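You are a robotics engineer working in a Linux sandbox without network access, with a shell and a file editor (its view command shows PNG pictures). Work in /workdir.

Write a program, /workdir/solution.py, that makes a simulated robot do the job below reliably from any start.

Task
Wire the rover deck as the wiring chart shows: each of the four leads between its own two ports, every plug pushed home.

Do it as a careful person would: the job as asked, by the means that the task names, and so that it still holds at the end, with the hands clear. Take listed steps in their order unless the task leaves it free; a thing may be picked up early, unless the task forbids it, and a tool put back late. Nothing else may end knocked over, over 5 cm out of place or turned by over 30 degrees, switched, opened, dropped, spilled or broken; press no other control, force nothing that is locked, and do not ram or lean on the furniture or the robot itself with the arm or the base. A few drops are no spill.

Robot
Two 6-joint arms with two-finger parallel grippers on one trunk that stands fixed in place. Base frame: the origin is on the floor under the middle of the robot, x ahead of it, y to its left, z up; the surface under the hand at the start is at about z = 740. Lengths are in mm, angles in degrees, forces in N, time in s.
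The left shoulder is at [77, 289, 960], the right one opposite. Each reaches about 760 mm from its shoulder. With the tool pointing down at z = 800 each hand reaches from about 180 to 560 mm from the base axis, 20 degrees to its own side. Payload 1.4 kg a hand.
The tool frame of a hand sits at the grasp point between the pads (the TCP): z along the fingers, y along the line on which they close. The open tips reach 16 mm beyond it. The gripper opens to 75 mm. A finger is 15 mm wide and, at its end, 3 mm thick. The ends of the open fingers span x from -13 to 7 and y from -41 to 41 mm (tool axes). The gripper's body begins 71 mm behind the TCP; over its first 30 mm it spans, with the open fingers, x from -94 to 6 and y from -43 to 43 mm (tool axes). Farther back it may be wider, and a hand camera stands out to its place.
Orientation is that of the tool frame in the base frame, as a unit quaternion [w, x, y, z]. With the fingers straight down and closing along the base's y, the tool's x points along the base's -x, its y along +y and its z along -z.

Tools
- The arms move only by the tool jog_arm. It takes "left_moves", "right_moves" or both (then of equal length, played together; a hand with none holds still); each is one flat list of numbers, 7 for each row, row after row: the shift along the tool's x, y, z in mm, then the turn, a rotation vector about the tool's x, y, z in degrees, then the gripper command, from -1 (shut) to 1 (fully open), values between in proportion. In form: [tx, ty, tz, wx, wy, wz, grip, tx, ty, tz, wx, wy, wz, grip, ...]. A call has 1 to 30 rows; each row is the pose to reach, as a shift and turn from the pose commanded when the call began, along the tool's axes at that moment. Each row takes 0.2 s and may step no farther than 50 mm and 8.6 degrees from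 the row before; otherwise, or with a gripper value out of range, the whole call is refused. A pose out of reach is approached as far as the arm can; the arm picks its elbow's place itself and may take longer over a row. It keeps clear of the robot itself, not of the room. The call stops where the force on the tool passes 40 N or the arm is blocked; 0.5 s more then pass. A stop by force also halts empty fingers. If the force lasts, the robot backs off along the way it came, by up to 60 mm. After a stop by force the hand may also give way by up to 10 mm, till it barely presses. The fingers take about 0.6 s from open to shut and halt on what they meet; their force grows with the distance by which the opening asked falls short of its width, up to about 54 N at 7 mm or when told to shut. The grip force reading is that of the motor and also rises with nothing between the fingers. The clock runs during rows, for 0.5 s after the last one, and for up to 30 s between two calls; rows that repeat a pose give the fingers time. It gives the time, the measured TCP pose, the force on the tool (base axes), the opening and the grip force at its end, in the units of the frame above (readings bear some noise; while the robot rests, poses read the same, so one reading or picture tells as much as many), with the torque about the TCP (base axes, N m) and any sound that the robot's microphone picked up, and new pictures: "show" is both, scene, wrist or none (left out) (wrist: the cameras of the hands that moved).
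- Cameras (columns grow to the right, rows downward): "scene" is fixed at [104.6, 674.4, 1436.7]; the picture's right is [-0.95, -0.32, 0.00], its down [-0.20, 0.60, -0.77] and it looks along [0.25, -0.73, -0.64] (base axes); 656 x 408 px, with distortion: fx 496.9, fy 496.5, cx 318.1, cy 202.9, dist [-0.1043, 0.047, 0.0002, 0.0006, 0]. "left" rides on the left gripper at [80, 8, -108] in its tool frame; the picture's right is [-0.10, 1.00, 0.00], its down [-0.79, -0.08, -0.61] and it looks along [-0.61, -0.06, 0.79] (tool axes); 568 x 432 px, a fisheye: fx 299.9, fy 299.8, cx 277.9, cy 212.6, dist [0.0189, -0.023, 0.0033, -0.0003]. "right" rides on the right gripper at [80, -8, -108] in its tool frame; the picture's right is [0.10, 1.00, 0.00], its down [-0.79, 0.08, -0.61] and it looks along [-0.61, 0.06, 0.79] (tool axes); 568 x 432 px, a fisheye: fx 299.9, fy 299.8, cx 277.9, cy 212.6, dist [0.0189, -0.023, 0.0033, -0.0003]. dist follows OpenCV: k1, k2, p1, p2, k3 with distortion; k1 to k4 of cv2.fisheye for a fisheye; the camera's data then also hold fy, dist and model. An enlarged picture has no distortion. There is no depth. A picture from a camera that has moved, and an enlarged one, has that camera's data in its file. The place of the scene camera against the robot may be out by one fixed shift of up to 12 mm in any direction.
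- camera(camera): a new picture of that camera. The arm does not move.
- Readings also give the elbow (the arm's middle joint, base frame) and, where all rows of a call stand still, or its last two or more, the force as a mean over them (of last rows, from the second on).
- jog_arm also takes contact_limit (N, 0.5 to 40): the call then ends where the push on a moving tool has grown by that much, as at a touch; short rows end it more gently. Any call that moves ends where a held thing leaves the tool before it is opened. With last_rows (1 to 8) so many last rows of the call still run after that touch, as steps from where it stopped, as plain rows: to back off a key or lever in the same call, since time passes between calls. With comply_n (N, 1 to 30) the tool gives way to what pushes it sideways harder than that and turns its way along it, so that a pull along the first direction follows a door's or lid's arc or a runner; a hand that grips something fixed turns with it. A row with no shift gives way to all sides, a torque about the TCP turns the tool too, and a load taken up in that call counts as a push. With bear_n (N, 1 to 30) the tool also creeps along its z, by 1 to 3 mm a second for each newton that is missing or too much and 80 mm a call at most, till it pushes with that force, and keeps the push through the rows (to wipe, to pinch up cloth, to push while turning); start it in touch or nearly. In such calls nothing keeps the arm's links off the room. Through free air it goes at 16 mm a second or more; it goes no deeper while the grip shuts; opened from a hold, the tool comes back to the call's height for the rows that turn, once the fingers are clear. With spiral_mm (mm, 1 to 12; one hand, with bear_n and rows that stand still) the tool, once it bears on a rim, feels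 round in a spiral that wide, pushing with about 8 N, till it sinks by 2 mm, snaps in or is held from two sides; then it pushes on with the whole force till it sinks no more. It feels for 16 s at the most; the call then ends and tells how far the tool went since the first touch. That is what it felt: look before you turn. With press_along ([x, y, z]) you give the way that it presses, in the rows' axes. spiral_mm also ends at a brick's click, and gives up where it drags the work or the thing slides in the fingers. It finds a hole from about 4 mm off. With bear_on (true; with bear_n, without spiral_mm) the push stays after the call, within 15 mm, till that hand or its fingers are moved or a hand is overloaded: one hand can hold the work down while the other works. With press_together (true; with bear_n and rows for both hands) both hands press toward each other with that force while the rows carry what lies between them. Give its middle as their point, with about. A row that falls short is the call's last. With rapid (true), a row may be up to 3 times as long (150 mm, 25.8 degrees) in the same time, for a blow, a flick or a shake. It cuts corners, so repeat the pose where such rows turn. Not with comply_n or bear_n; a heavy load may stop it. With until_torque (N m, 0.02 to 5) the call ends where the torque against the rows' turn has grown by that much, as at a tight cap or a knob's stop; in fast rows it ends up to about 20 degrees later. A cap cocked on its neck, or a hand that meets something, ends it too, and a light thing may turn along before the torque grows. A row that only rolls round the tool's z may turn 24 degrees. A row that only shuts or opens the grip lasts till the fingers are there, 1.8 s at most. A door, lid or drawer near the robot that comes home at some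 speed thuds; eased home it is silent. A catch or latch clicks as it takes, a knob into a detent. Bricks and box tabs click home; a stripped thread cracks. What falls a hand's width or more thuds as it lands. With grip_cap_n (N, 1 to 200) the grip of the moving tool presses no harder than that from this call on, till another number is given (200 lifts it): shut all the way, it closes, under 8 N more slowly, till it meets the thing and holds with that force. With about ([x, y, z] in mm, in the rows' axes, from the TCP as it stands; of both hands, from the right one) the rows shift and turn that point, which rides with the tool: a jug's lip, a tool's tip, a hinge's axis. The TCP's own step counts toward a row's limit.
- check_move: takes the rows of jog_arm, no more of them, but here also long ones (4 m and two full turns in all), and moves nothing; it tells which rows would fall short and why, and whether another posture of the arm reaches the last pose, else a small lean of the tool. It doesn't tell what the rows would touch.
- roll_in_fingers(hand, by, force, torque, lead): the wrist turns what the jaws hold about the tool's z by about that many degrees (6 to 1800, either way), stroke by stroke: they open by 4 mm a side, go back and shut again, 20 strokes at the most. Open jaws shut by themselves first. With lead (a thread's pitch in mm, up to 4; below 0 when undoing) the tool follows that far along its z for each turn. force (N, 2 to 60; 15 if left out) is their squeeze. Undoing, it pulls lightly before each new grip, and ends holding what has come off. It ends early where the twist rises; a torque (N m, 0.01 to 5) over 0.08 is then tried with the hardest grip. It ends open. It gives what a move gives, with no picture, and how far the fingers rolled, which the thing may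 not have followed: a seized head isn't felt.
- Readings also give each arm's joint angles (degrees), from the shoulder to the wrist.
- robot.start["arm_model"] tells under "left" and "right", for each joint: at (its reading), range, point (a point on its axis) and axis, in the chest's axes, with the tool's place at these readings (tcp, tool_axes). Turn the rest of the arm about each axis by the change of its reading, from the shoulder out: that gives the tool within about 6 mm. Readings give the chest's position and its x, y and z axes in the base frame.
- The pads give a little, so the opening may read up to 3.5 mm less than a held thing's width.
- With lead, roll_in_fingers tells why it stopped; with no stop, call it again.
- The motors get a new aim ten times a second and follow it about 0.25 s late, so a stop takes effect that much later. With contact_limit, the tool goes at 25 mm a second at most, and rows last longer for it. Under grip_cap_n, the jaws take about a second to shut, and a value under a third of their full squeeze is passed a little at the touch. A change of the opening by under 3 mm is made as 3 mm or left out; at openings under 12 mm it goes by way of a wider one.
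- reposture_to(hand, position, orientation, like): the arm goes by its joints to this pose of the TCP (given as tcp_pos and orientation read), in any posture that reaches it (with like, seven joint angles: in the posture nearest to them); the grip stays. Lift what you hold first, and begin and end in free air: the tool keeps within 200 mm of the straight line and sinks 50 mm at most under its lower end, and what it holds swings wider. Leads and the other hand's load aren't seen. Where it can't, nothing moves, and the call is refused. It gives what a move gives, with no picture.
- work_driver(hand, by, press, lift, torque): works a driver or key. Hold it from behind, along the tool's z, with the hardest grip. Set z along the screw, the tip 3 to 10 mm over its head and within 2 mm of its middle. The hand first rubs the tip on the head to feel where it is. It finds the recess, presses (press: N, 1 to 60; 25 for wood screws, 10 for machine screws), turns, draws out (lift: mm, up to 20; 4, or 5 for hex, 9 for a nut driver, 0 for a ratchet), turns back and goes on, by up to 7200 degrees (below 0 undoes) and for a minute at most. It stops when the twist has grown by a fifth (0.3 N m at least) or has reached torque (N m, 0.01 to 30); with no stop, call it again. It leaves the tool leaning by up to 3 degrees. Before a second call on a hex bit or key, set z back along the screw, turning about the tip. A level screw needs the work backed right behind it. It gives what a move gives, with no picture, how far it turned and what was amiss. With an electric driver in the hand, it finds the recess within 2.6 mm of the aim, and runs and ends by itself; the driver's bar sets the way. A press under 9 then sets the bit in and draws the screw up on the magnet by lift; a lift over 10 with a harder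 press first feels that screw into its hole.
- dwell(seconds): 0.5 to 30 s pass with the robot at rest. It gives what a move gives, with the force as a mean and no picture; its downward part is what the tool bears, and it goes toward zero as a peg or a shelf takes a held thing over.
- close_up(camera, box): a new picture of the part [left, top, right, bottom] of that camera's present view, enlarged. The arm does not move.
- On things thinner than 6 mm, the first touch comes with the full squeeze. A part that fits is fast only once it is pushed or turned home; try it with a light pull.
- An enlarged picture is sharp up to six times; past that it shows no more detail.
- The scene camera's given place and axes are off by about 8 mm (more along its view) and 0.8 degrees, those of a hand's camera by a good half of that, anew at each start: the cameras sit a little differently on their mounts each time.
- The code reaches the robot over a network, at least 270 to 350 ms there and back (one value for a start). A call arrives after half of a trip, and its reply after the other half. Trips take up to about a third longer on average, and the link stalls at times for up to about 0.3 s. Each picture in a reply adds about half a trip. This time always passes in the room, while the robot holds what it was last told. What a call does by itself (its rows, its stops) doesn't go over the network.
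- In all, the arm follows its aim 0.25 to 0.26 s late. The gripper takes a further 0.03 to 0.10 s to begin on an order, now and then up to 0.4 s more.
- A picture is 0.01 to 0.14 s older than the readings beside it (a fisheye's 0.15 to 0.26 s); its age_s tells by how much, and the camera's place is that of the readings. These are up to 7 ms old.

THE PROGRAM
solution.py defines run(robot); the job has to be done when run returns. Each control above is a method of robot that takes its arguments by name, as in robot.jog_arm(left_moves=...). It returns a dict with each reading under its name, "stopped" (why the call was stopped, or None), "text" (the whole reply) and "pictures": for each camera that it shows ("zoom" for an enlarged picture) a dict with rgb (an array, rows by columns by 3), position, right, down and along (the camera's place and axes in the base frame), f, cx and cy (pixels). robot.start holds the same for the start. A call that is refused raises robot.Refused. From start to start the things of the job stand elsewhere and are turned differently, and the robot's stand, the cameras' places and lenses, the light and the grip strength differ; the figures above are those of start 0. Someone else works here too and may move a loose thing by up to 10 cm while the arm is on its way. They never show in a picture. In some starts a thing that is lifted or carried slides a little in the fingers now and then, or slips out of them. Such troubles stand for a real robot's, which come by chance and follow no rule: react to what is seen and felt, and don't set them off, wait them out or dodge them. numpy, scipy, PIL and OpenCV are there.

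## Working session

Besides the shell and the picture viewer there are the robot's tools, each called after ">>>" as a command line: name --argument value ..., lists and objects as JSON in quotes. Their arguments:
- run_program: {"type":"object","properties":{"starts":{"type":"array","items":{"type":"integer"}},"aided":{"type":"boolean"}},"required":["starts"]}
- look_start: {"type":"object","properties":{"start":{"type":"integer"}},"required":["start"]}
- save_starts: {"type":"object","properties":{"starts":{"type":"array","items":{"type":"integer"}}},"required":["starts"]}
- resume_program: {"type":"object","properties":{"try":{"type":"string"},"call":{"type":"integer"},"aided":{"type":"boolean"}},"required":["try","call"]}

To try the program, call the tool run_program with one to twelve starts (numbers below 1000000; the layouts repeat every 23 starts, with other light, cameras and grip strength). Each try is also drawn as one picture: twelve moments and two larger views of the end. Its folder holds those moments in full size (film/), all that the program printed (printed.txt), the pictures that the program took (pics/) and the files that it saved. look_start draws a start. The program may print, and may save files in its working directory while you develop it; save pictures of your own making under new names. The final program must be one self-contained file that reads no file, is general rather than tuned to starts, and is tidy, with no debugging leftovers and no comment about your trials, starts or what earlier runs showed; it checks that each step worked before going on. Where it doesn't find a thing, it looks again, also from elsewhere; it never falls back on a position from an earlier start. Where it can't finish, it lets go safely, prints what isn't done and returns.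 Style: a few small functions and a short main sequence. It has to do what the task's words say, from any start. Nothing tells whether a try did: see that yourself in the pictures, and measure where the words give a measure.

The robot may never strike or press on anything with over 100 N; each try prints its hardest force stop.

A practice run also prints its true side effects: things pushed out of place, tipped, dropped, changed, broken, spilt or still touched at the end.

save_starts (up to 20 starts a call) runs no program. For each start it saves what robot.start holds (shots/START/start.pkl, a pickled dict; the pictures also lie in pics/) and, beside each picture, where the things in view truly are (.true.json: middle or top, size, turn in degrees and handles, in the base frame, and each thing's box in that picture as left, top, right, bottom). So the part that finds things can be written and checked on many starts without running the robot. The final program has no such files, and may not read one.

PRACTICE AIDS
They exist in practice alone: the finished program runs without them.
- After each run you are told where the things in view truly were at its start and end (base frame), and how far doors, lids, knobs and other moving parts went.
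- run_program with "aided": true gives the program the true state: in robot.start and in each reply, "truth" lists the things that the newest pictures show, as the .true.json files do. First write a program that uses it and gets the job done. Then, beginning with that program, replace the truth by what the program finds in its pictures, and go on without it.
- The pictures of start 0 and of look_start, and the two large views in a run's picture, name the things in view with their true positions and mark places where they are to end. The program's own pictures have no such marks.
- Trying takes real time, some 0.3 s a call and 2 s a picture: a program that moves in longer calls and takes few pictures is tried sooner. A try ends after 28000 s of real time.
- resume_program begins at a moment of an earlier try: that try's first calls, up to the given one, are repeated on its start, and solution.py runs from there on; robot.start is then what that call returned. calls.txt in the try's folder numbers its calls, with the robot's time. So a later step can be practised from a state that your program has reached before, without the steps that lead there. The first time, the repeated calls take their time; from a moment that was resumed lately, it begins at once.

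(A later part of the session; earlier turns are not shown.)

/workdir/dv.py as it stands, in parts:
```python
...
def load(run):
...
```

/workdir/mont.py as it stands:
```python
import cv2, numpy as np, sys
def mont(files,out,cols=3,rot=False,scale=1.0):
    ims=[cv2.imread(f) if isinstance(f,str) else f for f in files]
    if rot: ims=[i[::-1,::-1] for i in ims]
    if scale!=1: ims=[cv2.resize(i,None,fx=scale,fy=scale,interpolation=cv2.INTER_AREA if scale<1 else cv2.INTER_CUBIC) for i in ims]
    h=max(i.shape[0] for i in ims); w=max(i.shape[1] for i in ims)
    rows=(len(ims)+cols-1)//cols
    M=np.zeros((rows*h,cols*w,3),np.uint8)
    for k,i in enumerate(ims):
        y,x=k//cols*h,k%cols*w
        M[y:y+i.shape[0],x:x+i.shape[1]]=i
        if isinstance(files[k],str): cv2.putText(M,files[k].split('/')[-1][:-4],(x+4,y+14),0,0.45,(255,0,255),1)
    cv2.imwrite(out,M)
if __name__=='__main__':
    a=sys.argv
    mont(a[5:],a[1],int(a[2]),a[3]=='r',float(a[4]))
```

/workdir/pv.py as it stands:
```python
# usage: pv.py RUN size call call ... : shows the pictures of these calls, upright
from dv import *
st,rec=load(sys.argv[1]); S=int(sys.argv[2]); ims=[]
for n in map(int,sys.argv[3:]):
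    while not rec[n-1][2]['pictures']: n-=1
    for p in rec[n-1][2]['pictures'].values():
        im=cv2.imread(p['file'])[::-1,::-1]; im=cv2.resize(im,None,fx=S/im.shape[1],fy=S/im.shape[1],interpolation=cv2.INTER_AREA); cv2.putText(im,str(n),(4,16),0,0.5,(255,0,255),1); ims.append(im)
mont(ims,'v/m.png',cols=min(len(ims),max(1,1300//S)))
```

>>> run_program --starts '[30,31,32,33,34,35,36,37,39,40,41,43]'

```text
start 30: the program ran to its end; ended at 704 s after 322 calls; force stops 0; side effects: none; picture: runs/034_start30/film.png
truly, at the start (base frame, mm): red deck lead middle [238.0, 107.0, 742.0]; red plug middle [275.0, 2.0, 746.0], turned -148.0 degrees; red plug middle [314.0, 26.0, 746.0], turned -148.0 degrees; blue deck lead middle [390.0, 118.0, 743.0]; blue plug middle [408.0, 8.0, 746.0], turned -159.0 degrees; blue plug middle [451.0, 25.0, 746.0], turned -159.0 degrees; green deck lead middle [402.0, -199.0, 744.0]; green plug middle [413.0, -85.0, 746.0], turned -19.0 degrees; green plug middle [459.0, -99.0, 746.0], turned -17.0 degrees; yellow deck lead middle [358.0, -169.0, 743.0]; yellow plug middle [291.0, -69.0, 747.0], turned 20.0 degrees; yellow plug middle [331.0, -47.0, 747.0], turned 20.0 degrees
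truly, at the end (base frame, mm): red deck lead middle [390.0, 134.0, 766.0]; red plug middle [466.0, 50.0, 776.0], turned -91.0 degrees; red plug middle [466.0, 212.0, 776.0], turned -90.0 degrees; blue deck lead middle [364.0, 48.0, 758.0]; blue plug middle [466.0, -30.0, 776.0], turned -90.0 degrees; blue plug middle [465.0, 124.0, 776.0], turned -87.0 degrees; green deck lead middle [365.0, -155.0, 759.0]; green plug middle [468.0, -70.0, 776.0], turned -90.0 degrees; green plug middle [468.0, -222.0, 776.0], turned -90.0 degrees; yellow deck lead middle [358.0, -210.0, 758.0]; yellow plug middle [468.0, -110.0, 776.0], turned -90.0 degrees; yellow plug middle [468.0, -310.0, 776.0], turned -91.0 degrees; gps receiver middle [410.0, 470.0, 748.0], turned -90.0 degrees; teal mailer right inner wall middle [374.0, 567.0, 741.0], turned to 0.0 degrees (shut 90.0, open 0.0); teal mailer right wall top middle [374.0, 599.0, 741.0], turned to 0.0 degrees (shut 90.0, open 0.0); teal mailer right front ear middle [291.0, 641.0, 741.0], turned to -0.0 degrees (shut 90.0, open 0.0)
truly, parts that move: teal mailer right inner wall turns from 90 (shut) to 0 (open) degrees: 0 at the start, 0 to 0 on the way, 0 at the end; teal mailer right wall top turns from 90 (shut) to 0 (open) degrees: 0 at the start, 0 to 0 on the way, 0 at the end; teal mailer right front ear turns from 90 (shut) to 0 (open) degrees: -0 at the start, -0 to -0 on the way, -0 at the end

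start 31: the program ran to its end; ended at 729 s after 343 calls; force stops 0; side effects: none; picture: runs/034_start31/film.png
truly, at the start (base frame, mm): red deck lead middle [273.0, 211.0, 743.0]; red plug middle [278.0, 99.0, 746.0], turned -166.0 degrees; red plug middle [322.0, 111.0, 746.0], turned -166.0 degrees; blue deck lead middle [437.0, 126.0, 743.0]; blue plug middle [367.0, 39.0, 746.0], turned 153.0 degrees; blue plug middle [408.0, 19.0, 746.0], turned 153.0 degrees; green deck lead middle [438.0, -325.0, 743.0]; green plug middle [391.0, -221.0, 746.0], turned 13.0 degrees; green plug middle [436.0, -211.0, 746.0], turned 13.0 degrees; yellow deck lead middle [348.0, -153.0, 743.0]; yellow plug middle [293.0, -51.0, 747.0], turned 30.0 degrees; yellow plug middle [333.0, -28.0, 747.0], turned 30.0 degrees; wiring chart middle [741.0, -127.0, 873.0], turned -88.0 degrees
truly, at the end (base frame, mm): red deck lead middle [365.0, 132.0, 759.0]; red plug middle [466.0, 50.0, 776.0], turned -90.0 degrees; red plug middle [466.0, 212.0, 776.0], turned -90.0 degrees; blue deck lead middle [364.0, 47.0, 758.0]; blue plug middle [466.0, -30.0, 776.0], turned -90.0 degrees; blue plug middle [466.0, 125.0, 776.0], turned -89.0 degrees; green deck lead middle [365.0, -155.0, 760.0]; green plug middle [468.0, -70.0, 776.0], turned -90.0 degrees; green plug middle [468.0, -222.0, 776.0], turned -90.0 degrees; yellow deck lead middle [359.0, -203.0, 758.0]; yellow plug middle [468.0, -110.0, 776.0], turned -90.0 degrees; yellow plug middle [468.0, -310.0, 776.0], turned -91.0 degrees; gps receiver middle [410.0, 470.0, 748.0], turned -90.0 degrees; teal mailer right inner wall middle [374.0, 567.0, 741.0], turned to 0.0 degrees (shut 90.0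, open 0.0); teal mailer right wall top middle [374.0, 599.0, 741.0], turned to 0.0 degrees (shut 90.0, open 0.0); teal mailer right front ear middle [291.0, 641.0, 741.0], turned to -0.0 degrees (shut 90.0, open 0.0)
truly, parts that move: teal mailer right inner wall turns from 90 (shut) to 0 (open) degrees: 0 at the start, 0 to 0 on the way, 0 at the end; teal mailer right wall top turns from 90 (shut) to 0 (open) degrees: 0 at the start, 0 to 0 on the way, 0 at the end; teal mailer right front ear turns from 90 (shut) to 0 (open) degrees: -0 at the start, -0 to -0 on the way, -0 at the end; teal mailer right outer wall turns from 90 (shut) to 0 (open) degrees: -0 at the start, -0 to -0 on the way, -0 at the end; teal mailer right back ear turns from 90 (shut) to 0 (open) degrees: 0 at the start, 0 to 0 on the way, 0 at the end

start 32: the program ran to its end; ended at 704 s after 325 calls; force stops 2, the hardest at 47 N; side effects: none; picture: runs/034_start32/film.png
truly, at the start (base frame, mm): red deck lead middle [325.0, 275.0, 743.0]; red plug middle [265.0, 180.0, 746.0], turned 160.0 degrees; red plug middle [308.0, 164.0, 746.0], turned 160.0 degrees; blue deck lead middle [411.0, 345.0, 743.0]; blue plug middle [401.0, 233.0, 746.0], turned -173.0 degrees; blue plug middle [447.0, 239.0, 746.0], turned -173.0 degrees; green deck lead middle [476.0, -2.0, 743.0]; green plug middle [394.0, 77.0, 746.0], turned 34.0 degrees; green plug middle [432.0, 103.0, 746.0], turned 34.0 degrees; yellow deck lead middle [253.0, -136.0, 743.0]; yellow plug middle [290.0, -18.0, 747.0], turned -28.0 degrees; yellow plug middle [330.0, -40.0, 747.0], turned -28.0 degrees
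truly, at the end (base frame, mm): red deck lead middle [325.0, 275.0, 743.0]; red plug middle [265.0, 180.0, 746.0], turned 160.0 degrees; red plug middle [308.0, 164.0, 746.0], turned 160.0 degrees; blue deck lead middle [378.0, 197.0, 762.0]; blue plug middle [466.0, 274.0, 776.0], turned -89.0 degrees; blue plug middle [466.0, 120.0, 776.0], turned -90.0 degrees; green deck lead middle [363.0, 54.0, 749.0]; green plug middle [468.0, 80.0, 776.0], turned -89.0 degrees; green plug middle [455.0, 110.0, 746.0], turned -53.0 degrees; yellow deck lead middle [253.0, -136.0, 743.0]; yellow plug middle [290.0, -18.0, 747.0], turned -28.0 degrees; yellow plug middle [330.0, -40.0, 747.0], turned -28.0 degrees; gps receiver middle [410.0, 620.0, 748.0], turned -90.0 degrees; teal mailer right inner wall middle [374.0, 717.0, 741.0], turned to 0.0 degrees (shut 90.0, open 0.0)
truly, parts that move: teal mailer right inner wall turns from 90 (shut) to 0 (open) degrees: 0 at the start, 0 to 0 on the way, 0 at the end
Trying again: the left arm halted: stopped in row 7 (left hand): the force on the tool passed its limit at 40 N (the readings are from after the stop); the commanded pose is now the measured one
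Trying again: the fingers did not close on the green plug alone
Trying again: no loose plug can be taken
Trying again: no loose plug can be taken
Trying again: no loose plug can be taken
Trying again: no loose plug can be taken
Trying again: no loose plug can be taken
Trying again: no loose plug can be taken
Trying again: no loose plug can be taken
Trying again: no loose plug can be taken
Not done: no red plug is home in BATTERY: 12 V OUT.
Not done: no red plug is home in COMPUTER: 12 V IN.
Not done: no green plug is home in DRIVER: SERIAL.
Not done: no yellow plug is home in COMPUTER: NET A.
Not done: no yellow plug is home in SCANNER: NET.

start 33: the program ran to its end; ended at 715 s after 315 calls; force stops 0; side effects: none; picture: runs/034_start33/film.png
truly, at the start (base frame, mm): red deck lead middle [359.0, 195.0, 743.0]; red plug middle [306.0, 97.0, 746.0], turned 163.0 degrees; red plug middle [350.0, 84.0, 746.0], turned 163.0 degrees; blue deck lead middle [440.0, 148.0, 743.0]; blue plug middle [438.0, 37.0, 746.0], turned -169.0 degrees; blue plug middle [483.0, 46.0, 746.0], turned -169.0 degrees; green deck lead middle [440.0, -289.0, 743.0]; green plug middle [455.0, -174.0, 746.0], turned -18.0 degrees; green plug middle [498.0, -192.0, 746.0], turned -22.0 degrees; yellow deck lead middle [400.0, -189.0, 743.0]; yellow plug middle [414.0, -68.0, 747.0], turned -15.0 degrees; yellow plug middle [458.0, -81.0, 747.0], turned -18.0 degrees
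truly, at the end (base frame, mm): red deck lead middle [339.0, 200.0, 743.0]; red plug middle [305.0, 97.0, 746.0], turned 172.0 degrees; red plug middle [352.0, 85.0, 746.0], turned 177.0 degrees; blue deck lead middle [413.0, 47.0, 764.0]; blue plug middle [516.0, -30.0, 776.0], turned -90.0 degrees; blue plug middle [516.0, 125.0, 776.0], turned -89.0 degrees; green deck lead middle [421.0, -150.0, 755.0]; green plug middle [518.0, -70.0, 776.0], turned -91.0 degrees; green plug middle [518.0, -222.0, 776.0], turned -90.0 degrees; yellow deck lead middle [403.0, -128.0, 750.0]; yellow plug middle [518.0, -110.0, 776.0], turned -90.0 degrees; yellow plug middle [504.0, -69.0, 747.0], turned -47.0 degrees; gps receiver middle [460.0, 470.0, 748.0], turned -90.0 degrees; teal mailer right inner wall middle [424.0, 567.0, 741.0], turned to 0.0 degrees (shut 90.0, open 0.0); teal mailer right wall top middle [424.0, 599.0, 741.0], turned to 0.0 degrees (shut 90.0, open 0.0); teal mailer right front ear middle [341.0, 641.0, 741.0], turned to -0.0 degrees (shut 90.0, open 0.0)
truly, parts that move: teal mailer right inner wall turns from 90 (shut) to 0 (open) degrees: 0 at the start, 0 to 0 on the way, 0 at the end; teal mailer right wall top turns from 90 (shut) to 0 (open) degrees: 0 at the start, 0 to 0 on the way, 0 at the end; teal mailer right front ear turns from 90 (shut) to 0 (open) degrees: -0 at the start, -0 to -0 on the way, -0 at the end; teal mailer right outer wall turns from 90 (shut) to 0 (open) degrees: -0 at the start, -0 to -0 on the way, -0 at the end
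Trying again: the fingers did not close on the yellow plug alone
Trying again: the right arm halted: stopped in row 4 (right hand): the held thing left the tool; the commanded pose is now the measured one
Trying again: no loose plug can be taken
Trying again: no loose plug can be taken
Trying again: no loose plug can be taken
Trying again: no loose plug can be taken
Trying again: no loose plug can be taken
Trying again: no loose plug can be taken
Trying again: no loose plug can be taken
Trying again: no loose plug can be taken
Not done: no red plug is home in BATTERY: 12 V OUT.
Not done: no red plug is home in COMPUTER: 12 V IN.
Not done: no yellow plug is home in SCANNER: NET.

start 34: the program ran to its end; ended at 692 s after 323 calls; force stops 0; side effects: none; picture: runs/034_start34/film.png
truly, at the start (base frame, mm): red deck lead middle [332.0, 112.0, 744.0]; red plug middle [299.0, 4.0, 746.0], turned 173.0 degrees; red plug middle [344.0, 3.0, 746.0], turned 173.0 degrees; blue deck lead middle [369.0, 181.0, 744.0]; blue plug middle [407.0, 79.0, 746.0], turned -144.0 degrees; blue plug middle [450.0, 100.0, 746.0], turned -147.0 degrees; green deck lead middle [482.0, -285.0, 743.0]; green plug middle [409.0, -197.0, 746.0], turned 28.0 degrees; green plug middle [449.0, -176.0, 746.0], turned 28.0 degrees; yellow deck lead middle [245.0, -223.0, 743.0]; yellow plug middle [283.0, -106.0, 747.0], turned -29.0 degrees; yellow plug middle [324.0, -128.0, 747.0], turned -29.0 degrees
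truly, at the end (base frame, mm): red deck lead middle [388.0, 127.0, 784.0]; red plug middle [466.0, 50.0, 776.0], turned -90.0 degrees; red plug middle [466.0, 212.0, 776.0], turned -89.0 degrees; blue deck lead middle [386.0, 79.0, 771.0]; blue plug middle [466.0, -30.0, 776.0], turned -91.0 degrees; blue plug middle [465.0, 125.0, 776.0], turned -89.0 degrees; green deck lead middle [437.0, -210.0, 775.0]; green plug middle [468.0, -70.0, 776.0], turned -89.0 degrees; green plug middle [468.0, -222.0, 776.0], turned -90.0 degrees; yellow deck lead middle [358.0, -208.0, 758.0]; yellow plug middle [468.0, -110.0, 776.0], turned -90.0 degrees; yellow plug middle [468.0, -309.0, 776.0], turned -92.0 degrees; gps receiver middle [410.0, 470.0, 748.0], turned -90.0 degrees; teal mailer right inner wall middle [374.0, 567.0, 741.0], turned to 0.0 degrees (shut 90.0, open 0.0); teal mailer right wall top middle [374.0, 599.0, 741.0], turned to 0.0 degrees (shut 90.0, open 0.0); teal mailer right front ear middle [291.0, 641.0, 741.0], turned to -0.0 degrees (shut 90.0, open 0.0)
truly, parts that move: teal mailer right inner wall turns from 90 (shut) to 0 (open) degrees: 0 at the start, 0 to 0 on the way, 0 at the end; teal mailer right wall top turns from 90 (shut) to 0 (open) degrees: 0 at the start, 0 to 0 on the way, 0 at the end; teal mailer right front ear turns from 90 (shut) to 0 (open) degrees: -0 at the start, -0 to -0 on the way, -0 at the end; teal mailer right outer wall turns from 90 (shut) to 0 (open) degrees: -0 at the start, -0 to -0 on the way, -0 at the end

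start 35: the program ran to its end; ended at 722 s after 343 calls; force stops 0; side effects: none; picture: runs/034_start35/film.png
truly, at the start (base frame, mm): red deck lead middle [252.0, 186.0, 743.0]; red plug middle [282.0, 79.0, 746.0], turned -153.0 degrees; red plug middle [323.0, 99.0, 746.0], turned -153.0 degrees; blue deck lead middle [421.0, 227.0, 743.0]; blue plug middle [413.0, 116.0, 746.0], turned -172.0 degrees; blue plug middle [459.0, 123.0, 746.0], turned -172.0 degrees; green deck lead middle [399.0, -298.0, 743.0]; green plug middle [403.0, -184.0, 746.0], turned -14.0 degrees; green plug middle [447.0, -194.0, 746.0], turned -14.0 degrees; yellow deck lead middle [315.0, -236.0, 743.0]; yellow plug middle [275.0, -119.0, 747.0], turned 8.0 degrees; yellow plug middle [321.0, -113.0, 747.0], turned 8.0 degrees; gps receiver middle [410.0, 470.0, 748.0], turned -90.0 degrees
truly, at the end (base frame, mm): red deck lead middle [365.0, 131.0, 759.0]; red plug middle [466.0, 50.0, 776.0], turned -89.0 degrees; red plug middle [466.0, 212.0, 776.0], turned -89.0 degrees; blue deck lead middle [378.0, 47.0, 760.0]; blue plug middle [466.0, 125.0, 776.0], turned -89.0 degrees; blue plug middle [466.0, -30.0, 776.0], turned -90.0 degrees; green deck lead middle [380.0, -182.0, 762.0]; green plug middle [468.0, -70.0, 776.0], turned -89.0 degrees; green plug middle [468.0, -222.0, 776.0], turned -90.0 degrees; yellow deck lead middle [379.0, -202.0, 765.0]; yellow plug middle [468.0, -110.0, 776.0], turned -90.0 degrees; yellow plug middle [468.0, -310.0, 776.0], turned -90.0 degrees; gps receiver middle [410.0, 470.0, 748.0], turned -90.0 degrees; teal mailer right inner wall middle [374.0, 567.0, 741.0], turned to 0.0 degrees (shut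 90.0, open 0.0); teal mailer right wall top middle [374.0, 599.0, 741.0], turned to 0.0 degrees (shut 90.0, open 0.0); teal mailer right front ear middle [291.0, 641.0, 741.0], turned to -0.0 degrees (shut 90.0, open 0.0)
truly, parts that move: teal mailer right inner wall turns from 90 (shut) to 0 (open) degrees: 0 at the start, 0 to 0 on the way, 0 at the end; teal mailer right wall top turns from 90 (shut) to 0 (open) degrees: 0 at the start, 0 to 0 on the way, 0 at the end; teal mailer right front ear turns from 90 (shut) to 0 (open) degrees: -0 at the start, -0 to -0 on the way, -0 at the end; teal mailer right outer wall turns from 90 (shut) to 0 (open) degrees: -0 at the start, -0 to -0 on the way, -0 at the end

start 36: the program ran to its end; ended at 64 s after 35 calls; force stops 0; side effects: none; picture: runs/034_start36/film.png
truly, at the start (base frame, mm): red deck lead middle [356.0, 208.0, 744.0]; red plug middle [286.0, 121.0, 746.0], turned 156.0 degrees; red plug middle [329.0, 100.0, 746.0], turned 154.0 degrees; blue deck lead middle [380.0, 238.0, 746.0]; blue plug middle [414.0, 131.0, 746.0], turned -150.0 degrees; blue plug middle [453.0, 154.0, 746.0], turned -150.0 degrees; green deck lead middle [434.0, -225.0, 743.0]; green plug middle [417.0, -112.0, 746.0], turned -3.0 degrees; green plug middle [463.0, -114.0, 746.0], turned -3.0 degrees; yellow deck lead middle [339.0, -211.0, 743.0]; yellow plug middle [264.0, -113.0, 747.0], turned 27.0 degrees; yellow plug middle [305.0, -93.0, 747.0], turned 27.0 degrees
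truly, at the end (base frame, mm): red deck lead middle [356.0, 208.0, 744.0]; red plug middle [286.0, 121.0, 746.0], turned 156.0 degrees; red plug middle [329.0, 100.0, 746.0], turned 154.0 degrees; blue deck lead middle [380.0, 238.0, 746.0]; blue plug middle [414.0, 131.0, 746.0], turned -150.0 degrees; blue plug middle [453.0, 154.0, 746.0], turned -150.0 degrees; green deck lead middle [434.0, -225.0, 743.0]; green plug middle [417.0, -112.0, 746.0], turned -3.0 degrees; green plug middle [463.0, -114.0, 746.0], turned -3.0 degrees; yellow deck lead middle [339.0, -211.0, 743.0]; yellow plug middle [264.0, -113.0, 747.0], turned 27.0 degrees; yellow plug middle [305.0, -93.0, 747.0], turned 27.0 degrees; gps receiver middle [410.0, 570.0, 748.0], turned -90.0 degrees; teal mailer right inner wall middle [373.0, 667.0, 741.0], turned to 0.0 degrees (shut 90.0, open 0.0); teal mailer right wall top middle [373.0, 699.0, 741.0], turned to 0.0 degrees (shut 90.0, open 0.0); teal mailer right front ear middle [291.0, 741.0, 741.0], turned to -0.0 degrees (shut 90.0, open 0.0)
truly, parts that move: teal mailer right inner wall turns from 90 (shut) to 0 (open) degrees: 0 at the start, 0 to 0 on the way, 0 at the end; teal mailer right wall top turns from 90 (shut) to 0 (open) degrees: 0 at the start, 0 to 0 on the way, 0 at the end; teal mailer right front ear turns from 90 (shut) to 0 (open) degrees: -0 at the start, -0 to -0 on the way, -0 at the end
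Giving up: the right camera doesn't show the fingertips
Not done: no red plug is home in BATTERY: 12 V OUT.
Not done: no red plug is home in COMPUTER: 12 V IN.
Not done: no blue plug is home in CAMERA: DATA.
Not done: no blue plug is home in COMPUTER: USB B.
Not done: no green plug is home in COMPUTER: SERIAL.
Not done: no green plug is home in DRIVER: SERIAL.
Not done: no yellow plug is home in COMPUTER: NET A.
Not done: no yellow plug is home in SCANNER: NET.

start 37: the program ran to its end; ended at 847 s after 379 calls; force stops 0; side effects: none; picture: runs/034_start37/film.png
truly, at the start (base frame, mm): red deck lead middle [362.0, 31.0, 743.0]; red plug middle [373.0, -80.0, 746.0], turned -163.0 degrees; red plug middle [417.0, -66.0, 746.0], turned -163.0 degrees; blue deck lead middle [430.0, 130.0, 743.0]; blue plug middle [413.0, 19.0, 746.0], turned -177.0 degrees; blue plug middle [459.0, 22.0, 746.0], turned -177.0 degrees; green deck lead middle [440.0, -276.0, 743.0]; green plug middle [449.0, -162.0, 746.0], turned -16.0 degrees; green plug middle [493.0, -175.0, 746.0], turned -16.0 degrees; yellow deck lead middle [336.0, -328.0, 743.0]; yellow plug middle [310.0, -207.0, 747.0], turned 1.0 degrees; yellow plug middle [356.0, -206.0, 747.0], turned 1.0 degrees
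truly, at the end (base frame, mm): red deck lead middle [448.0, 91.0, 770.0]; red plug middle [516.0, 0.0, 776.0], turned -90.0 degrees; red plug middle [516.0, 162.0, 776.0], turned -90.0 degrees; blue deck lead middle [416.0, 10.0, 766.0]; blue plug middle [516.0, -80.0, 776.0], turned -91.0 degrees; blue plug middle [516.0, 75.0, 776.0], turned -89.0 degrees; green deck lead middle [417.0, -215.0, 759.0]; green plug middle [518.0, -120.0, 776.0], turned -89.0 degrees; green plug middle [518.0, -272.0, 776.0], turned -90.0 degrees; yellow deck lead middle [412.0, -244.0, 760.0]; yellow plug middle [518.0, -160.0, 776.0], turned -90.0 degrees; yellow plug middle [518.0, -360.0, 776.0], turned -90.0 degrees; gps receiver middle [460.0, 420.0, 748.0], turned -90.0 degrees; teal mailer right inner wall middle [423.0, 517.0, 741.0], turned to 0.0 degrees (shut 90.0, open 0.0); teal mailer right wall top middle [423.0, 549.0, 741.0], turned to 0.0 degrees (shut 90.0, open 0.0); teal mailer right front ear middle [341.0, 591.0, 741.0], turned to -0.0 degrees (shut 90.0, open 0.0)
truly, parts that move: teal mailer right inner wall turns from 90 (shut) to 0 (open) degrees: 0 at the start, 0 to 0 on the way, 0 at the end; teal mailer right wall top turns from 90 (shut) to 0 (open) degrees: 0 at the start, 0 to 0 on the way, 0 at the end; teal mailer right front ear turns from 90 (shut) to 0 (open) degrees: -0 at the start, -0 to -0 on the way, -0 at the end; teal mailer right outer wall turns from 90 (shut) to 0 (open) degrees: -0 at the start, -0 to -0 on the way, -0 at the end; teal mailer right back ear turns from 90 (shut) to 0 (open) degrees: 0 at the start, 0 to 0 on the way, 0 at the end

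start 39: the program ran to its end; ended at 1375 s after 624 calls; force stops 0; side effects: none; picture: runs/034_start39/film.png
truly, at the start (base frame, mm): red deck lead middle [272.0, 155.0, 743.0]; red plug middle [244.0, 47.0, 746.0], turned 177.0 degrees; red plug middle [290.0, 45.0, 746.0], turned 177.0 degrees; blue deck lead middle [359.0, 251.0, 743.0]; blue plug middle [382.0, 142.0, 746.0], turned -156.0 degrees; blue plug middle [424.0, 161.0, 746.0], turned -156.0 degrees; green deck lead middle [453.0, -113.0, 743.0]; green plug middle [398.0, -13.0, 746.0], turned 17.0 degrees; green plug middle [442.0, 1.0, 746.0], turned 17.0 degrees; yellow deck lead middle [279.0, -201.0, 743.0]; yellow plug middle [266.0, -79.0, 747.0], turned -5.0 degrees; yellow plug middle [312.0, -82.0, 747.0], turned -5.0 degrees
truly, at the end (base frame, mm): red deck lead middle [285.0, 233.0, 737.0]; red plug middle [189.0, 206.0, 604.0], turned 159.0 degrees; red plug middle [466.0, 262.0, 777.0], turned -90.0 degrees; blue deck lead middle [364.0, 97.0, 760.0]; blue plug middle [466.0, 20.0, 777.0], turned -90.0 degrees; blue plug middle [466.0, 175.0, 776.0], turned -89.0 degrees; green deck lead middle [369.0, -115.0, 760.0]; green plug middle [468.0, -20.0, 776.0], turned -89.0 degrees; green plug middle [468.0, -172.0, 776.0], turned -90.0 degrees; yellow deck lead middle [362.0, -149.0, 760.0]; yellow plug middle [468.0, -60.0, 776.0], turned -90.0 degrees; yellow plug middle [468.0, -260.0, 777.0], turned -90.0 degrees; gps receiver middle [410.0, 520.0, 748.0], turned -90.0 degrees; teal mailer right inner wall middle [373.0, 617.0, 741.0], turned to 0.0 degrees (shut 90.0, open 0.0); teal mailer right wall top middle [373.0, 649.0, 741.0],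 turned to 0.0 degrees (shut 90.0, open 0.0); teal mailer right front ear middle [291.0, 691.0, 741.0], turned to -0.0 degrees (shut 90.0, open 0.0)
truly, parts that move: teal mailer right inner wall turns from 90 (shut) to 0 (open) degrees: 0 at the start, 0 to 0 on the way, 0 at the end; teal mailer right wall top turns from 90 (shut) to 0 (open) degrees: 0 at the start, 0 to 0 on the way, 0 at the end; teal mailer right front ear turns from 90 (shut) to 0 (open) degrees: -0 at the start, -0 to -0 on the way, -0 at the end; teal mailer right outer wall turns from 90 (shut) to 0 (open) degrees: -0 at the start, -0 to -0 on the way, -0 at the end; teal mailer right back ear turns from 90 (shut) to 0 (open) degrees: 0 at the start, 0 to 0 on the way, 0 at the end
Trying again: no loose plug can be taken
Trying again: no loose plug can be taken
Trying again: no loose plug can be taken
Trying again: no loose plug can be taken
Trying again: no loose plug can be taken
Trying again: no loose plug can be taken
Trying again: no loose plug can be taken
Trying again: no loose plug can be taken
Trying again: no loose plug can be taken
Trying again: no loose plug can be taken
Not done: no red plug is home in COMPUTER: 12 V IN.

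start 40: the program ran to its end; ended at 838 s after 392 calls; force stops 1, the hardest at 40 N; side effects: none; picture: runs/034_start40/film.png
truly, at the start (base frame, mm): red deck lead middle [301.0, 285.0, 743.0]; red plug middle [341.0, 181.0, 746.0], turned -147.0 degrees; red plug middle [379.0, 206.0, 746.0], turned -147.0 degrees; blue deck lead middle [494.0, 205.0, 743.0]; blue plug middle [435.0, 110.0, 746.0], turned 160.0 degrees; blue plug middle [478.0, 95.0, 746.0], turned 160.0 degrees; green deck lead middle [440.0, -99.0, 743.0]; green plug middle [443.0, 15.0, 746.0], turned -13.0 degrees; green plug middle [488.0, 4.0, 746.0], turned -13.0 degrees; yellow deck lead middle [306.0, -251.0, 743.0]; yellow plug middle [316.0, -128.0, 747.0], turned -15.0 degrees; yellow plug middle [360.0, -140.0, 747.0], turned -15.0 degrees
truly, at the end (base frame, mm): red deck lead middle [415.0, 182.0, 759.0]; red plug middle [516.0, 100.0, 776.0], turned -91.0 degrees; red plug middle [516.0, 262.0, 776.0], turned -90.0 degrees; blue deck lead middle [414.0, 97.0, 758.0]; blue plug middle [516.0, 20.0, 776.0], turned -90.0 degrees; blue plug middle [516.0, 175.0, 776.0], turned -88.0 degrees; green deck lead middle [414.0, -101.0, 764.0]; green plug middle [518.0, -20.0, 776.0], turned -122.0 degrees; green plug middle [518.0, -172.0, 776.0], turned -90.0 degrees; yellow deck lead middle [407.0, -159.0, 763.0]; yellow plug middle [518.0, -60.0, 776.0], turned -90.0 degrees; yellow plug middle [518.0, -259.0, 776.0], turned -91.0 degrees; gps receiver middle [460.0, 520.0, 748.0], turned -90.0 degrees; teal mailer right inner wall middle [423.0, 617.0, 741.0], turned to 0.0 degrees (shut 90.0, open 0.0); teal mailer right wall top middle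 [423.0, 649.0, 741.0], turned to 0.0 degrees (shut 90.0, open 0.0); teal mailer right front ear middle [341.0, 691.0, 741.0], turned to -0.0 degrees (shut 90.0, open 0.0)
truly, parts that move: teal mailer right inner wall turns from 90 (shut) to 0 (open) degrees: 0 at the start, 0 to 0 on the way, 0 at the end; teal mailer right wall top turns from 90 (shut) to 0 (open) degrees: 0 at the start, 0 to 0 on the way, 0 at the end; teal mailer right front ear turns from 90 (shut) to 0 (open) degrees: -0 at the start, -0 to -0 on the way, -0 at the end; teal mailer right outer wall turns from 90 (shut) to 0 (open) degrees: -0 at the start, -0 to -0 on the way, -0 at the end

start 41: the program ran to its end; ended at 752 s after 348 calls; force stops 0; side effects: none; picture: runs/034_start41/film.png
truly, at the start (base frame, mm): red deck lead middle [312.0, 280.0, 743.0]; red plug middle [319.0, 169.0, 746.0], turned -165.0 degrees; red plug middle [363.0, 181.0, 746.0], turned -165.0 degrees; blue deck lead middle [493.0, 203.0, 743.0]; blue plug middle [417.0, 121.0, 746.0], turned 149.0 degrees; blue plug middle [457.0, 97.0, 746.0], turned 149.0 degrees; green deck lead middle [530.0, -104.0, 743.0]; green plug middle [458.0, -16.0, 746.0], turned 28.0 degrees; green plug middle [499.0, 5.0, 746.0], turned 28.0 degrees; yellow deck lead middle [267.0, -114.0, 740.0]; yellow plug middle [311.0, 1.0, 747.0], turned -32.0 degrees; yellow plug middle [350.0, -23.0, 747.0], turned -32.0 degrees
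truly, at the end (base frame, mm): red deck lead middle [417.0, 223.0, 759.0]; red plug middle [516.0, 150.0, 776.0], turned -89.0 degrees; red plug middle [516.0, 312.0, 776.0], turned -89.0 degrees; blue deck lead middle [430.0, 184.0, 762.0]; blue plug middle [516.0, 70.0, 776.0], turned -90.0 degrees; blue plug middle [516.0, 225.0, 776.0], turned -91.0 degrees; green deck lead middle [427.0, -45.0, 759.0]; green plug middle [518.0, -122.0, 776.0], turned -91.0 degrees; green plug middle [518.0, 30.0, 776.0], turned -90.0 degrees; yellow deck lead middle [408.0, -111.0, 758.0]; yellow plug middle [518.0, -10.0, 776.0], turned -90.0 degrees; yellow plug middle [518.0, -210.0, 776.0], turned -90.0 degrees; gps receiver middle [460.0, 570.0, 748.0], turned -90.0 degrees; teal mailer right inner wall middle [424.0, 667.0, 741.0], turned to 0.0 degrees (shut 90.0, open 0.0); teal mailer right wall top middle [424.0, 699.0, 741.0], turned to 0.0 degrees (shut 90.0, open 0.0)
truly, parts that move: teal mailer right inner wall turns from 90 (shut) to 0 (open) degrees: 0 at the start, 0 to 0 on the way, 0 at the end; teal mailer right wall top turns from 90 (shut) to 0 (open) degrees: 0 at the start, 0 to 0 on the way, 0 at the end

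start 43: the program ran to its end; ended at 927 s after 413 calls; force stops 0; side effects: none; picture: runs/034_start43/film.png
truly, at the start (base frame, mm): red deck lead middle [276.0, 28.0, 743.0]; red plug middle [283.0, -83.0, 746.0], turned -165.0 degrees; red plug middle [327.0, -71.0, 746.0], turned -165.0 degrees; blue deck lead middle [378.0, 45.0, 743.0]; blue plug middle [373.0, -66.0, 746.0], turned -171.0 degrees; blue plug middle [418.0, -59.0, 746.0], turned -171.0 degrees; green deck lead middle [396.0, -296.0, 743.0]; green plug middle [404.0, -182.0, 746.0], turned -16.0 degrees; green plug middle [448.0, -194.0, 746.0], turned -16.0 degrees; yellow deck lead middle [252.0, -290.0, 743.0]; yellow plug middle [271.0, -169.0, 747.0], turned -20.0 degrees; yellow plug middle [314.0, -184.0, 747.0], turned -20.0 degrees
truly, at the end (base frame, mm): red deck lead middle [365.0, 80.0, 760.0]; red plug middle [466.0, 0.0, 776.0], turned -89.0 degrees; red plug middle [466.0, 162.0, 776.0], turned -89.0 degrees; blue deck lead middle [364.0, -4.0, 758.0]; blue plug middle [466.0, -80.0, 776.0], turned -90.0 degrees; blue plug middle [466.0, 75.0, 776.0], turned -89.0 degrees; green deck lead middle [385.0, -182.0, 766.0]; green plug middle [468.0, -120.0, 776.0], turned -90.0 degrees; green plug middle [468.0, -272.0, 776.0], turned -90.0 degrees; yellow deck lead middle [375.0, -260.0, 757.0]; yellow plug middle [468.0, -360.0, 776.0], turned -90.0 degrees; yellow plug middle [468.0, -160.0, 776.0], turned -90.0 degrees; gps receiver middle [410.0, 420.0, 748.0], turned -90.0 degrees; teal mailer right inner wall middle [374.0, 517.0, 741.0], turned to 0.0 degrees (shut 90.0, open 0.0); teal mailer right wall top middle [374.0, 549.0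, 741.0], turned to 0.0 degrees (shut 90.0, open 0.0); teal mailer right front ear middle [291.0, 591.0, 741.0], turned to -0.0 degrees (shut 90.0, open 0.0)
truly, parts that move: teal mailer right inner wall turns from 90 (shut) to 0 (open) degrees: 0 at the start, 0 to 0 on the way, 0 at the end; teal mailer right wall top turns from 90 (shut) to 0 (open) degrees: 0 at the start, 0 to 0 on the way, 0 at the end; teal mailer right front ear turns from 90 (shut) to 0 (open) degrees: -0 at the start, -0 to -0 on the way, -0 at the end; teal mailer right outer wall turns from 90 (shut) to 0 (open) degrees: -0 at the start, -0 to -0 on the way, -0 at the end
Trying again: the green plug does not enter COMPUTER: SERIAL
Trying again: the fingers did not close on the yellow plug alone
```

```bash
cd /workdir; for s in 32 33 39 40 43; do echo "== $s"; python3 jb.py 034_start$s | cut -c1-220 | uniq -f2 | head -16; done
```

```text
== 32
38 cp0 cand @53 b CAMER [-31 125 r1 h-83] l b21 o35 (4 142 12) w16.2 |-17.4 |-5.8 |-5.2 |-5.3 |-4.5 |-15.3 |-3.7 |-15.8 |-4.1 |0.4 |-9.1 |-0.9 |4.5 |2.8 =>none !left arm halted: stopped in row 7 (left hand): t
115 cp1 @129 b CAMER [-40 87 r-2 h-33] l b21 o35 (0 142 0) w15.8 |-16.3 |-6.0 |-5.8SS =>-0.1(1.0)
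156 cp2 @161 b USB B [-79 91 r17 h-68] l b21 o35 (0 147 0) w16.2 |-16.0 |-5.7SS =>0.2(1.0)
185 cp3 @200 g SERIA [-94 -16 r-2 h124] r b21 o30 (31 144 -9) w11.2 |-21.4SS =>-0.8(1.0)
224 cp4 RESEAT : SERIAL w11.2 =>-0.5(1.0)
234 cp5 @241 g over [-30 20 r-2 h43] l b47 o16 (-8 145 -26) ->[-101 36 r0 h50] w0.0 !fingers did not close on the green plug alone
250 cp6 !no hand gets at the green plug !loose plug can be taken
== 33
38 cp0 @50 g DRIVE [-30 -131 r-1 h69] r b21 o22 (0 147 0) w11.0 |-18.7 |-3.7SS =>-0.1(1.0)
74 cp1 @79 g SERIA [-70 -112 r0 h62] r b21 o30 (0 147 0) w11.0 |-19.6 |-4.8SS =>0.0(1.0)
102 cp2 @114 b CAMER [-41 80 r2 h-79] l b21 o35 (0 142 0) w15.9 |-13.1 |-5.0 |-5.0SS =>-0.0(1.0)
141 cp3 @146 b USB B [-93 90 r0 h-66] l b21 o35 (0 147 0) w16.2 |-15.2SS =>0.3(1.0)
170 cp4 @181 y NET A [-115 -4 r1 h76] r b21 o34 (0 147 0) c1 w15.1 |-18.6 |-5.4SS =>-0.1(1.0)
204 cp5 @209 y over [-39 0 r-1 h52] r b47 o16 (0 147 0) c29 ->[-81 36 r0 h50] w2.9
220 cp6 @226 y over [-37 17 r0 h43] l b47 o16 (-4 147 -13) c82 ->[-81 36 r0 h50] w2.0 !fingers did not close on the yellow plug alone
235 cp7 @242 y over [-35 13 r0 h47] r b47 o16 (-8 145 -26) c39 ->[-81 11 r0 h50] w2.9 !right arm halted: stopped in row 4 (right hand):
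251 cp8 cand !no hand gets at the yellow plug !loose plug can be taken
284 cp12 !no hand gets at the yellow plug !loose plug can be taken
289 cp13 cand !no hand gets at the yellow plug !loose plug can be taken
== 39
38 cp0 @60 g DRIVE [-42 9 r-1 h107] r b21 o30 (27 146 -22) w11.1 |-18.3 |-4.8SS =>0.1(1.0)
84 cp1 @91 g SERIA [-80 -19 r0 h56] r b21 o30 (0 147 0) w11.1 |-21.2 |-4.9SS =>-0.2(1.0)
115 cp2 @134 b CAMER [-48 144 r1 h-66] l b21 o35 (0 142 0) w15.9 |-13.7 |-3.7SS =>0.0(1.0)
157 cp3 @162 b USB B [-61 95 r-1 h-31] l b21 o35 (0 147 0) w16.2 |-16.2 |-10.2 |-16.3 |-5.3SS =>-0.1(1.0)
191 cp4 @208 y NET A [-215 -65 r0 h86] r b21 o34 (0 147 0) w15.1 |-20.0 |-5.5SS =>-0.2(1.0)
231 cp5 @237 y over [-168 -70 r0 h68] l b45 o16 (-179 0 16) c46 ->[-126 -86 r0 h75] w7.6
247 cp6 @254 y SCANN [-82 -95 r1 h25] r b21 o34 (0 147 0) w15.4 |-20.2 |-3.9 |-3.6SS =>0.2(1.0)
281 cp7 @289 r BATTE [-193 28 r0 h-93] l b21 o31 (0 147 0) w12.4 |-17.4SS =>-0.4(1.0)
312 cp8 cand cand cand cand cand cand !loose plug can be taken
406 cp11 cand cand cand cand cand !loose plug can be taken
436 cp12 cand cand cand cand cand cand cand !loose plug can be taken
500 cp14 cand cand cand cand cand !loose plug can be taken
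530 cp15 cand cand cand cand cand cand cand !loose plug can be taken
562 cp16 cand cand cand cand cand !loose plug can be taken
== 40
38 cp0 @50 g DRIVE [-39 17 r-3 h77] r b21 o30 (0 147 0) w11.1 |-17.8 |-5.5 |-4.3SS =>0.0(1.0)
77 cp1 @87 g SERIA [-92 9 r-1 h71] r b21 o30 (0 147 0) w11.1 |-19.3 |-5.7 |-4.9SS =>0.2(1.0)
113 cp2 cand @143 b CAMER [-56 76 r3 h-110] l b21 o35 (-30 139 10) w16.2 |-14.2 |-5.4 |-5.4SS =>-0.1(1.0)
170 cp3 @175 b USB B [-96 92 r0 h-72] l b21 o35 (0 147 0) w16.2 |-15.1 |-5.7SS =>0.8(1.0)
200 cp4 cand @225 r BATTE [-145 195 r0 h-57] l b21 o31 (0 147 0) w12.0 |-13.3 |-7.0SS =>-0.1(1.0)
249 cp5 @254 r 12 V [-186 150 r0 h-85] l b21 o31 (0 147 0) w12.0 |-14.7SS =>0.0(1.0)
278 cp6 cand @303 y over [-207 -119 r1 h91] r b47 o16 (0 147 0) ->[-186 -36 r0 h75] w6.9
314 cp7 @320 y SCANN [-190 -35 r-2 h87] r b21 o34 (0 147 0) w15.0 |-18.6 |-3.3SS =>0.1(1.0)
344 cp8 @349 y NET A [-243 -55 r0 h96] r b21 o34 (0 147 0) w15.3 |-19.1 |-4.5SS =>0.3(1.0)
373 cp9 =>-0.0(1.0) =>0.1(1.0) =>0.3(1.0) =>0.1(1.0) =>0.6(1.0) =>-0.1(1.0) =>-0.2(1.0) =>-0.2(1.0)
== 43
38 cp0 @50 g SERIA [-39 -108 r2 h-105] r b21 o30 (-27 146 22) w11.3 |-27.8 |-13.5 |-19.6 |-13.1 |-18.1 |-12.5 |-17.2 |-14.7 |-17.4 |-15.2 |-18.8 |-14.5 =>none !green plug does not enter COMPUTER: SERIAL
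109 cp1 @122 b CAMER [-62 28 r0 h-80] l b21 o35 (0 142 0) w16.0 |-15.3 |-6.6SS =>-0.1(1.0)
145 cp2 @151 b USB B [-104 36 r0 h-57] r b21 o35 (0 147 0) w16.2 |-14.7 |-5.1SS =>0.2(1.0)
175 cp3 @185 g SERIA [-85 -73 r-1 h26] r b21 o30 (0 147 0) w11.3 |-20.3 |-5.8 |-5.0SS =>-0.1(1.0)
211 cp4 @216 g DRIVE [-135 -140 r0 h89] r b21 o30 (0 147 0) w11.1 |-20.0 |-5.0SS =>-0.1(1.0)
242 cp5 @251 r BATTE [-150 21 r0 h-66] l b21 o31 (0 147 0) w12.2 |-15.5 |-6.8SS =>-0.2(1.0)
276 cp6 @283 r 12 V [-183 41 r0 h-84] l b21 o31 (0 147 0) w12.0 |-14.2SS =>0.0(1.0)
305 cp7 @311 y SCANN [-180 -57 r2 h57] r b21 o26 (0 151 0) w15.1 |-19.5SS =>0.3(1.0)
333 cp8 @338 y over [-163 -71 r1 h62] r b47 o16 (4 147 13) ->[-121 -64 r0 h50] w0.0 !fingers did not close on the yellow plug alone
346 cp9 @353 y over [-167 -66 r0 h92] r b30 o27 (0 160 0) c67 ->[-106 -61 r0 h75] w15.3
364 cp10 @369 y NET A [-113 -63 r1 h79] r b21 o34 (0 147 0) w15.3 |-18.4 |-5.0SS =>-0.2(1.0)
394 cp11 =>0.4(1.0) =>0.1(1.0) =>-0.2(1.0) =>-0.1(1.0) =>0.1(1.0) =>-0.1(1.0) =>-0.3(1.0) =>-0.3(1.0)
```

```bash
cd /workdir && python3 - <<'E'
from dv import *
st,rec=load('034_start36')
print([(i+1,r[1].get('camera')) for i,r in enumerate(rec) if r[2]['pictures']])
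E
python3 pv.py 034_start36 320 22 24 26 28 30 32 5 7
```

```text
[(6, 'left'), (8, 'left'), (10, 'left'), (12, 'left'), (14, 'left'), (16, 'left'), (18, 'left'), (20, 'left'), (23, 'right'), (25, 'right'), (27, 'right'), (29, 'right'), (31, 'right'), (33, 'right'), (35, None)]
```

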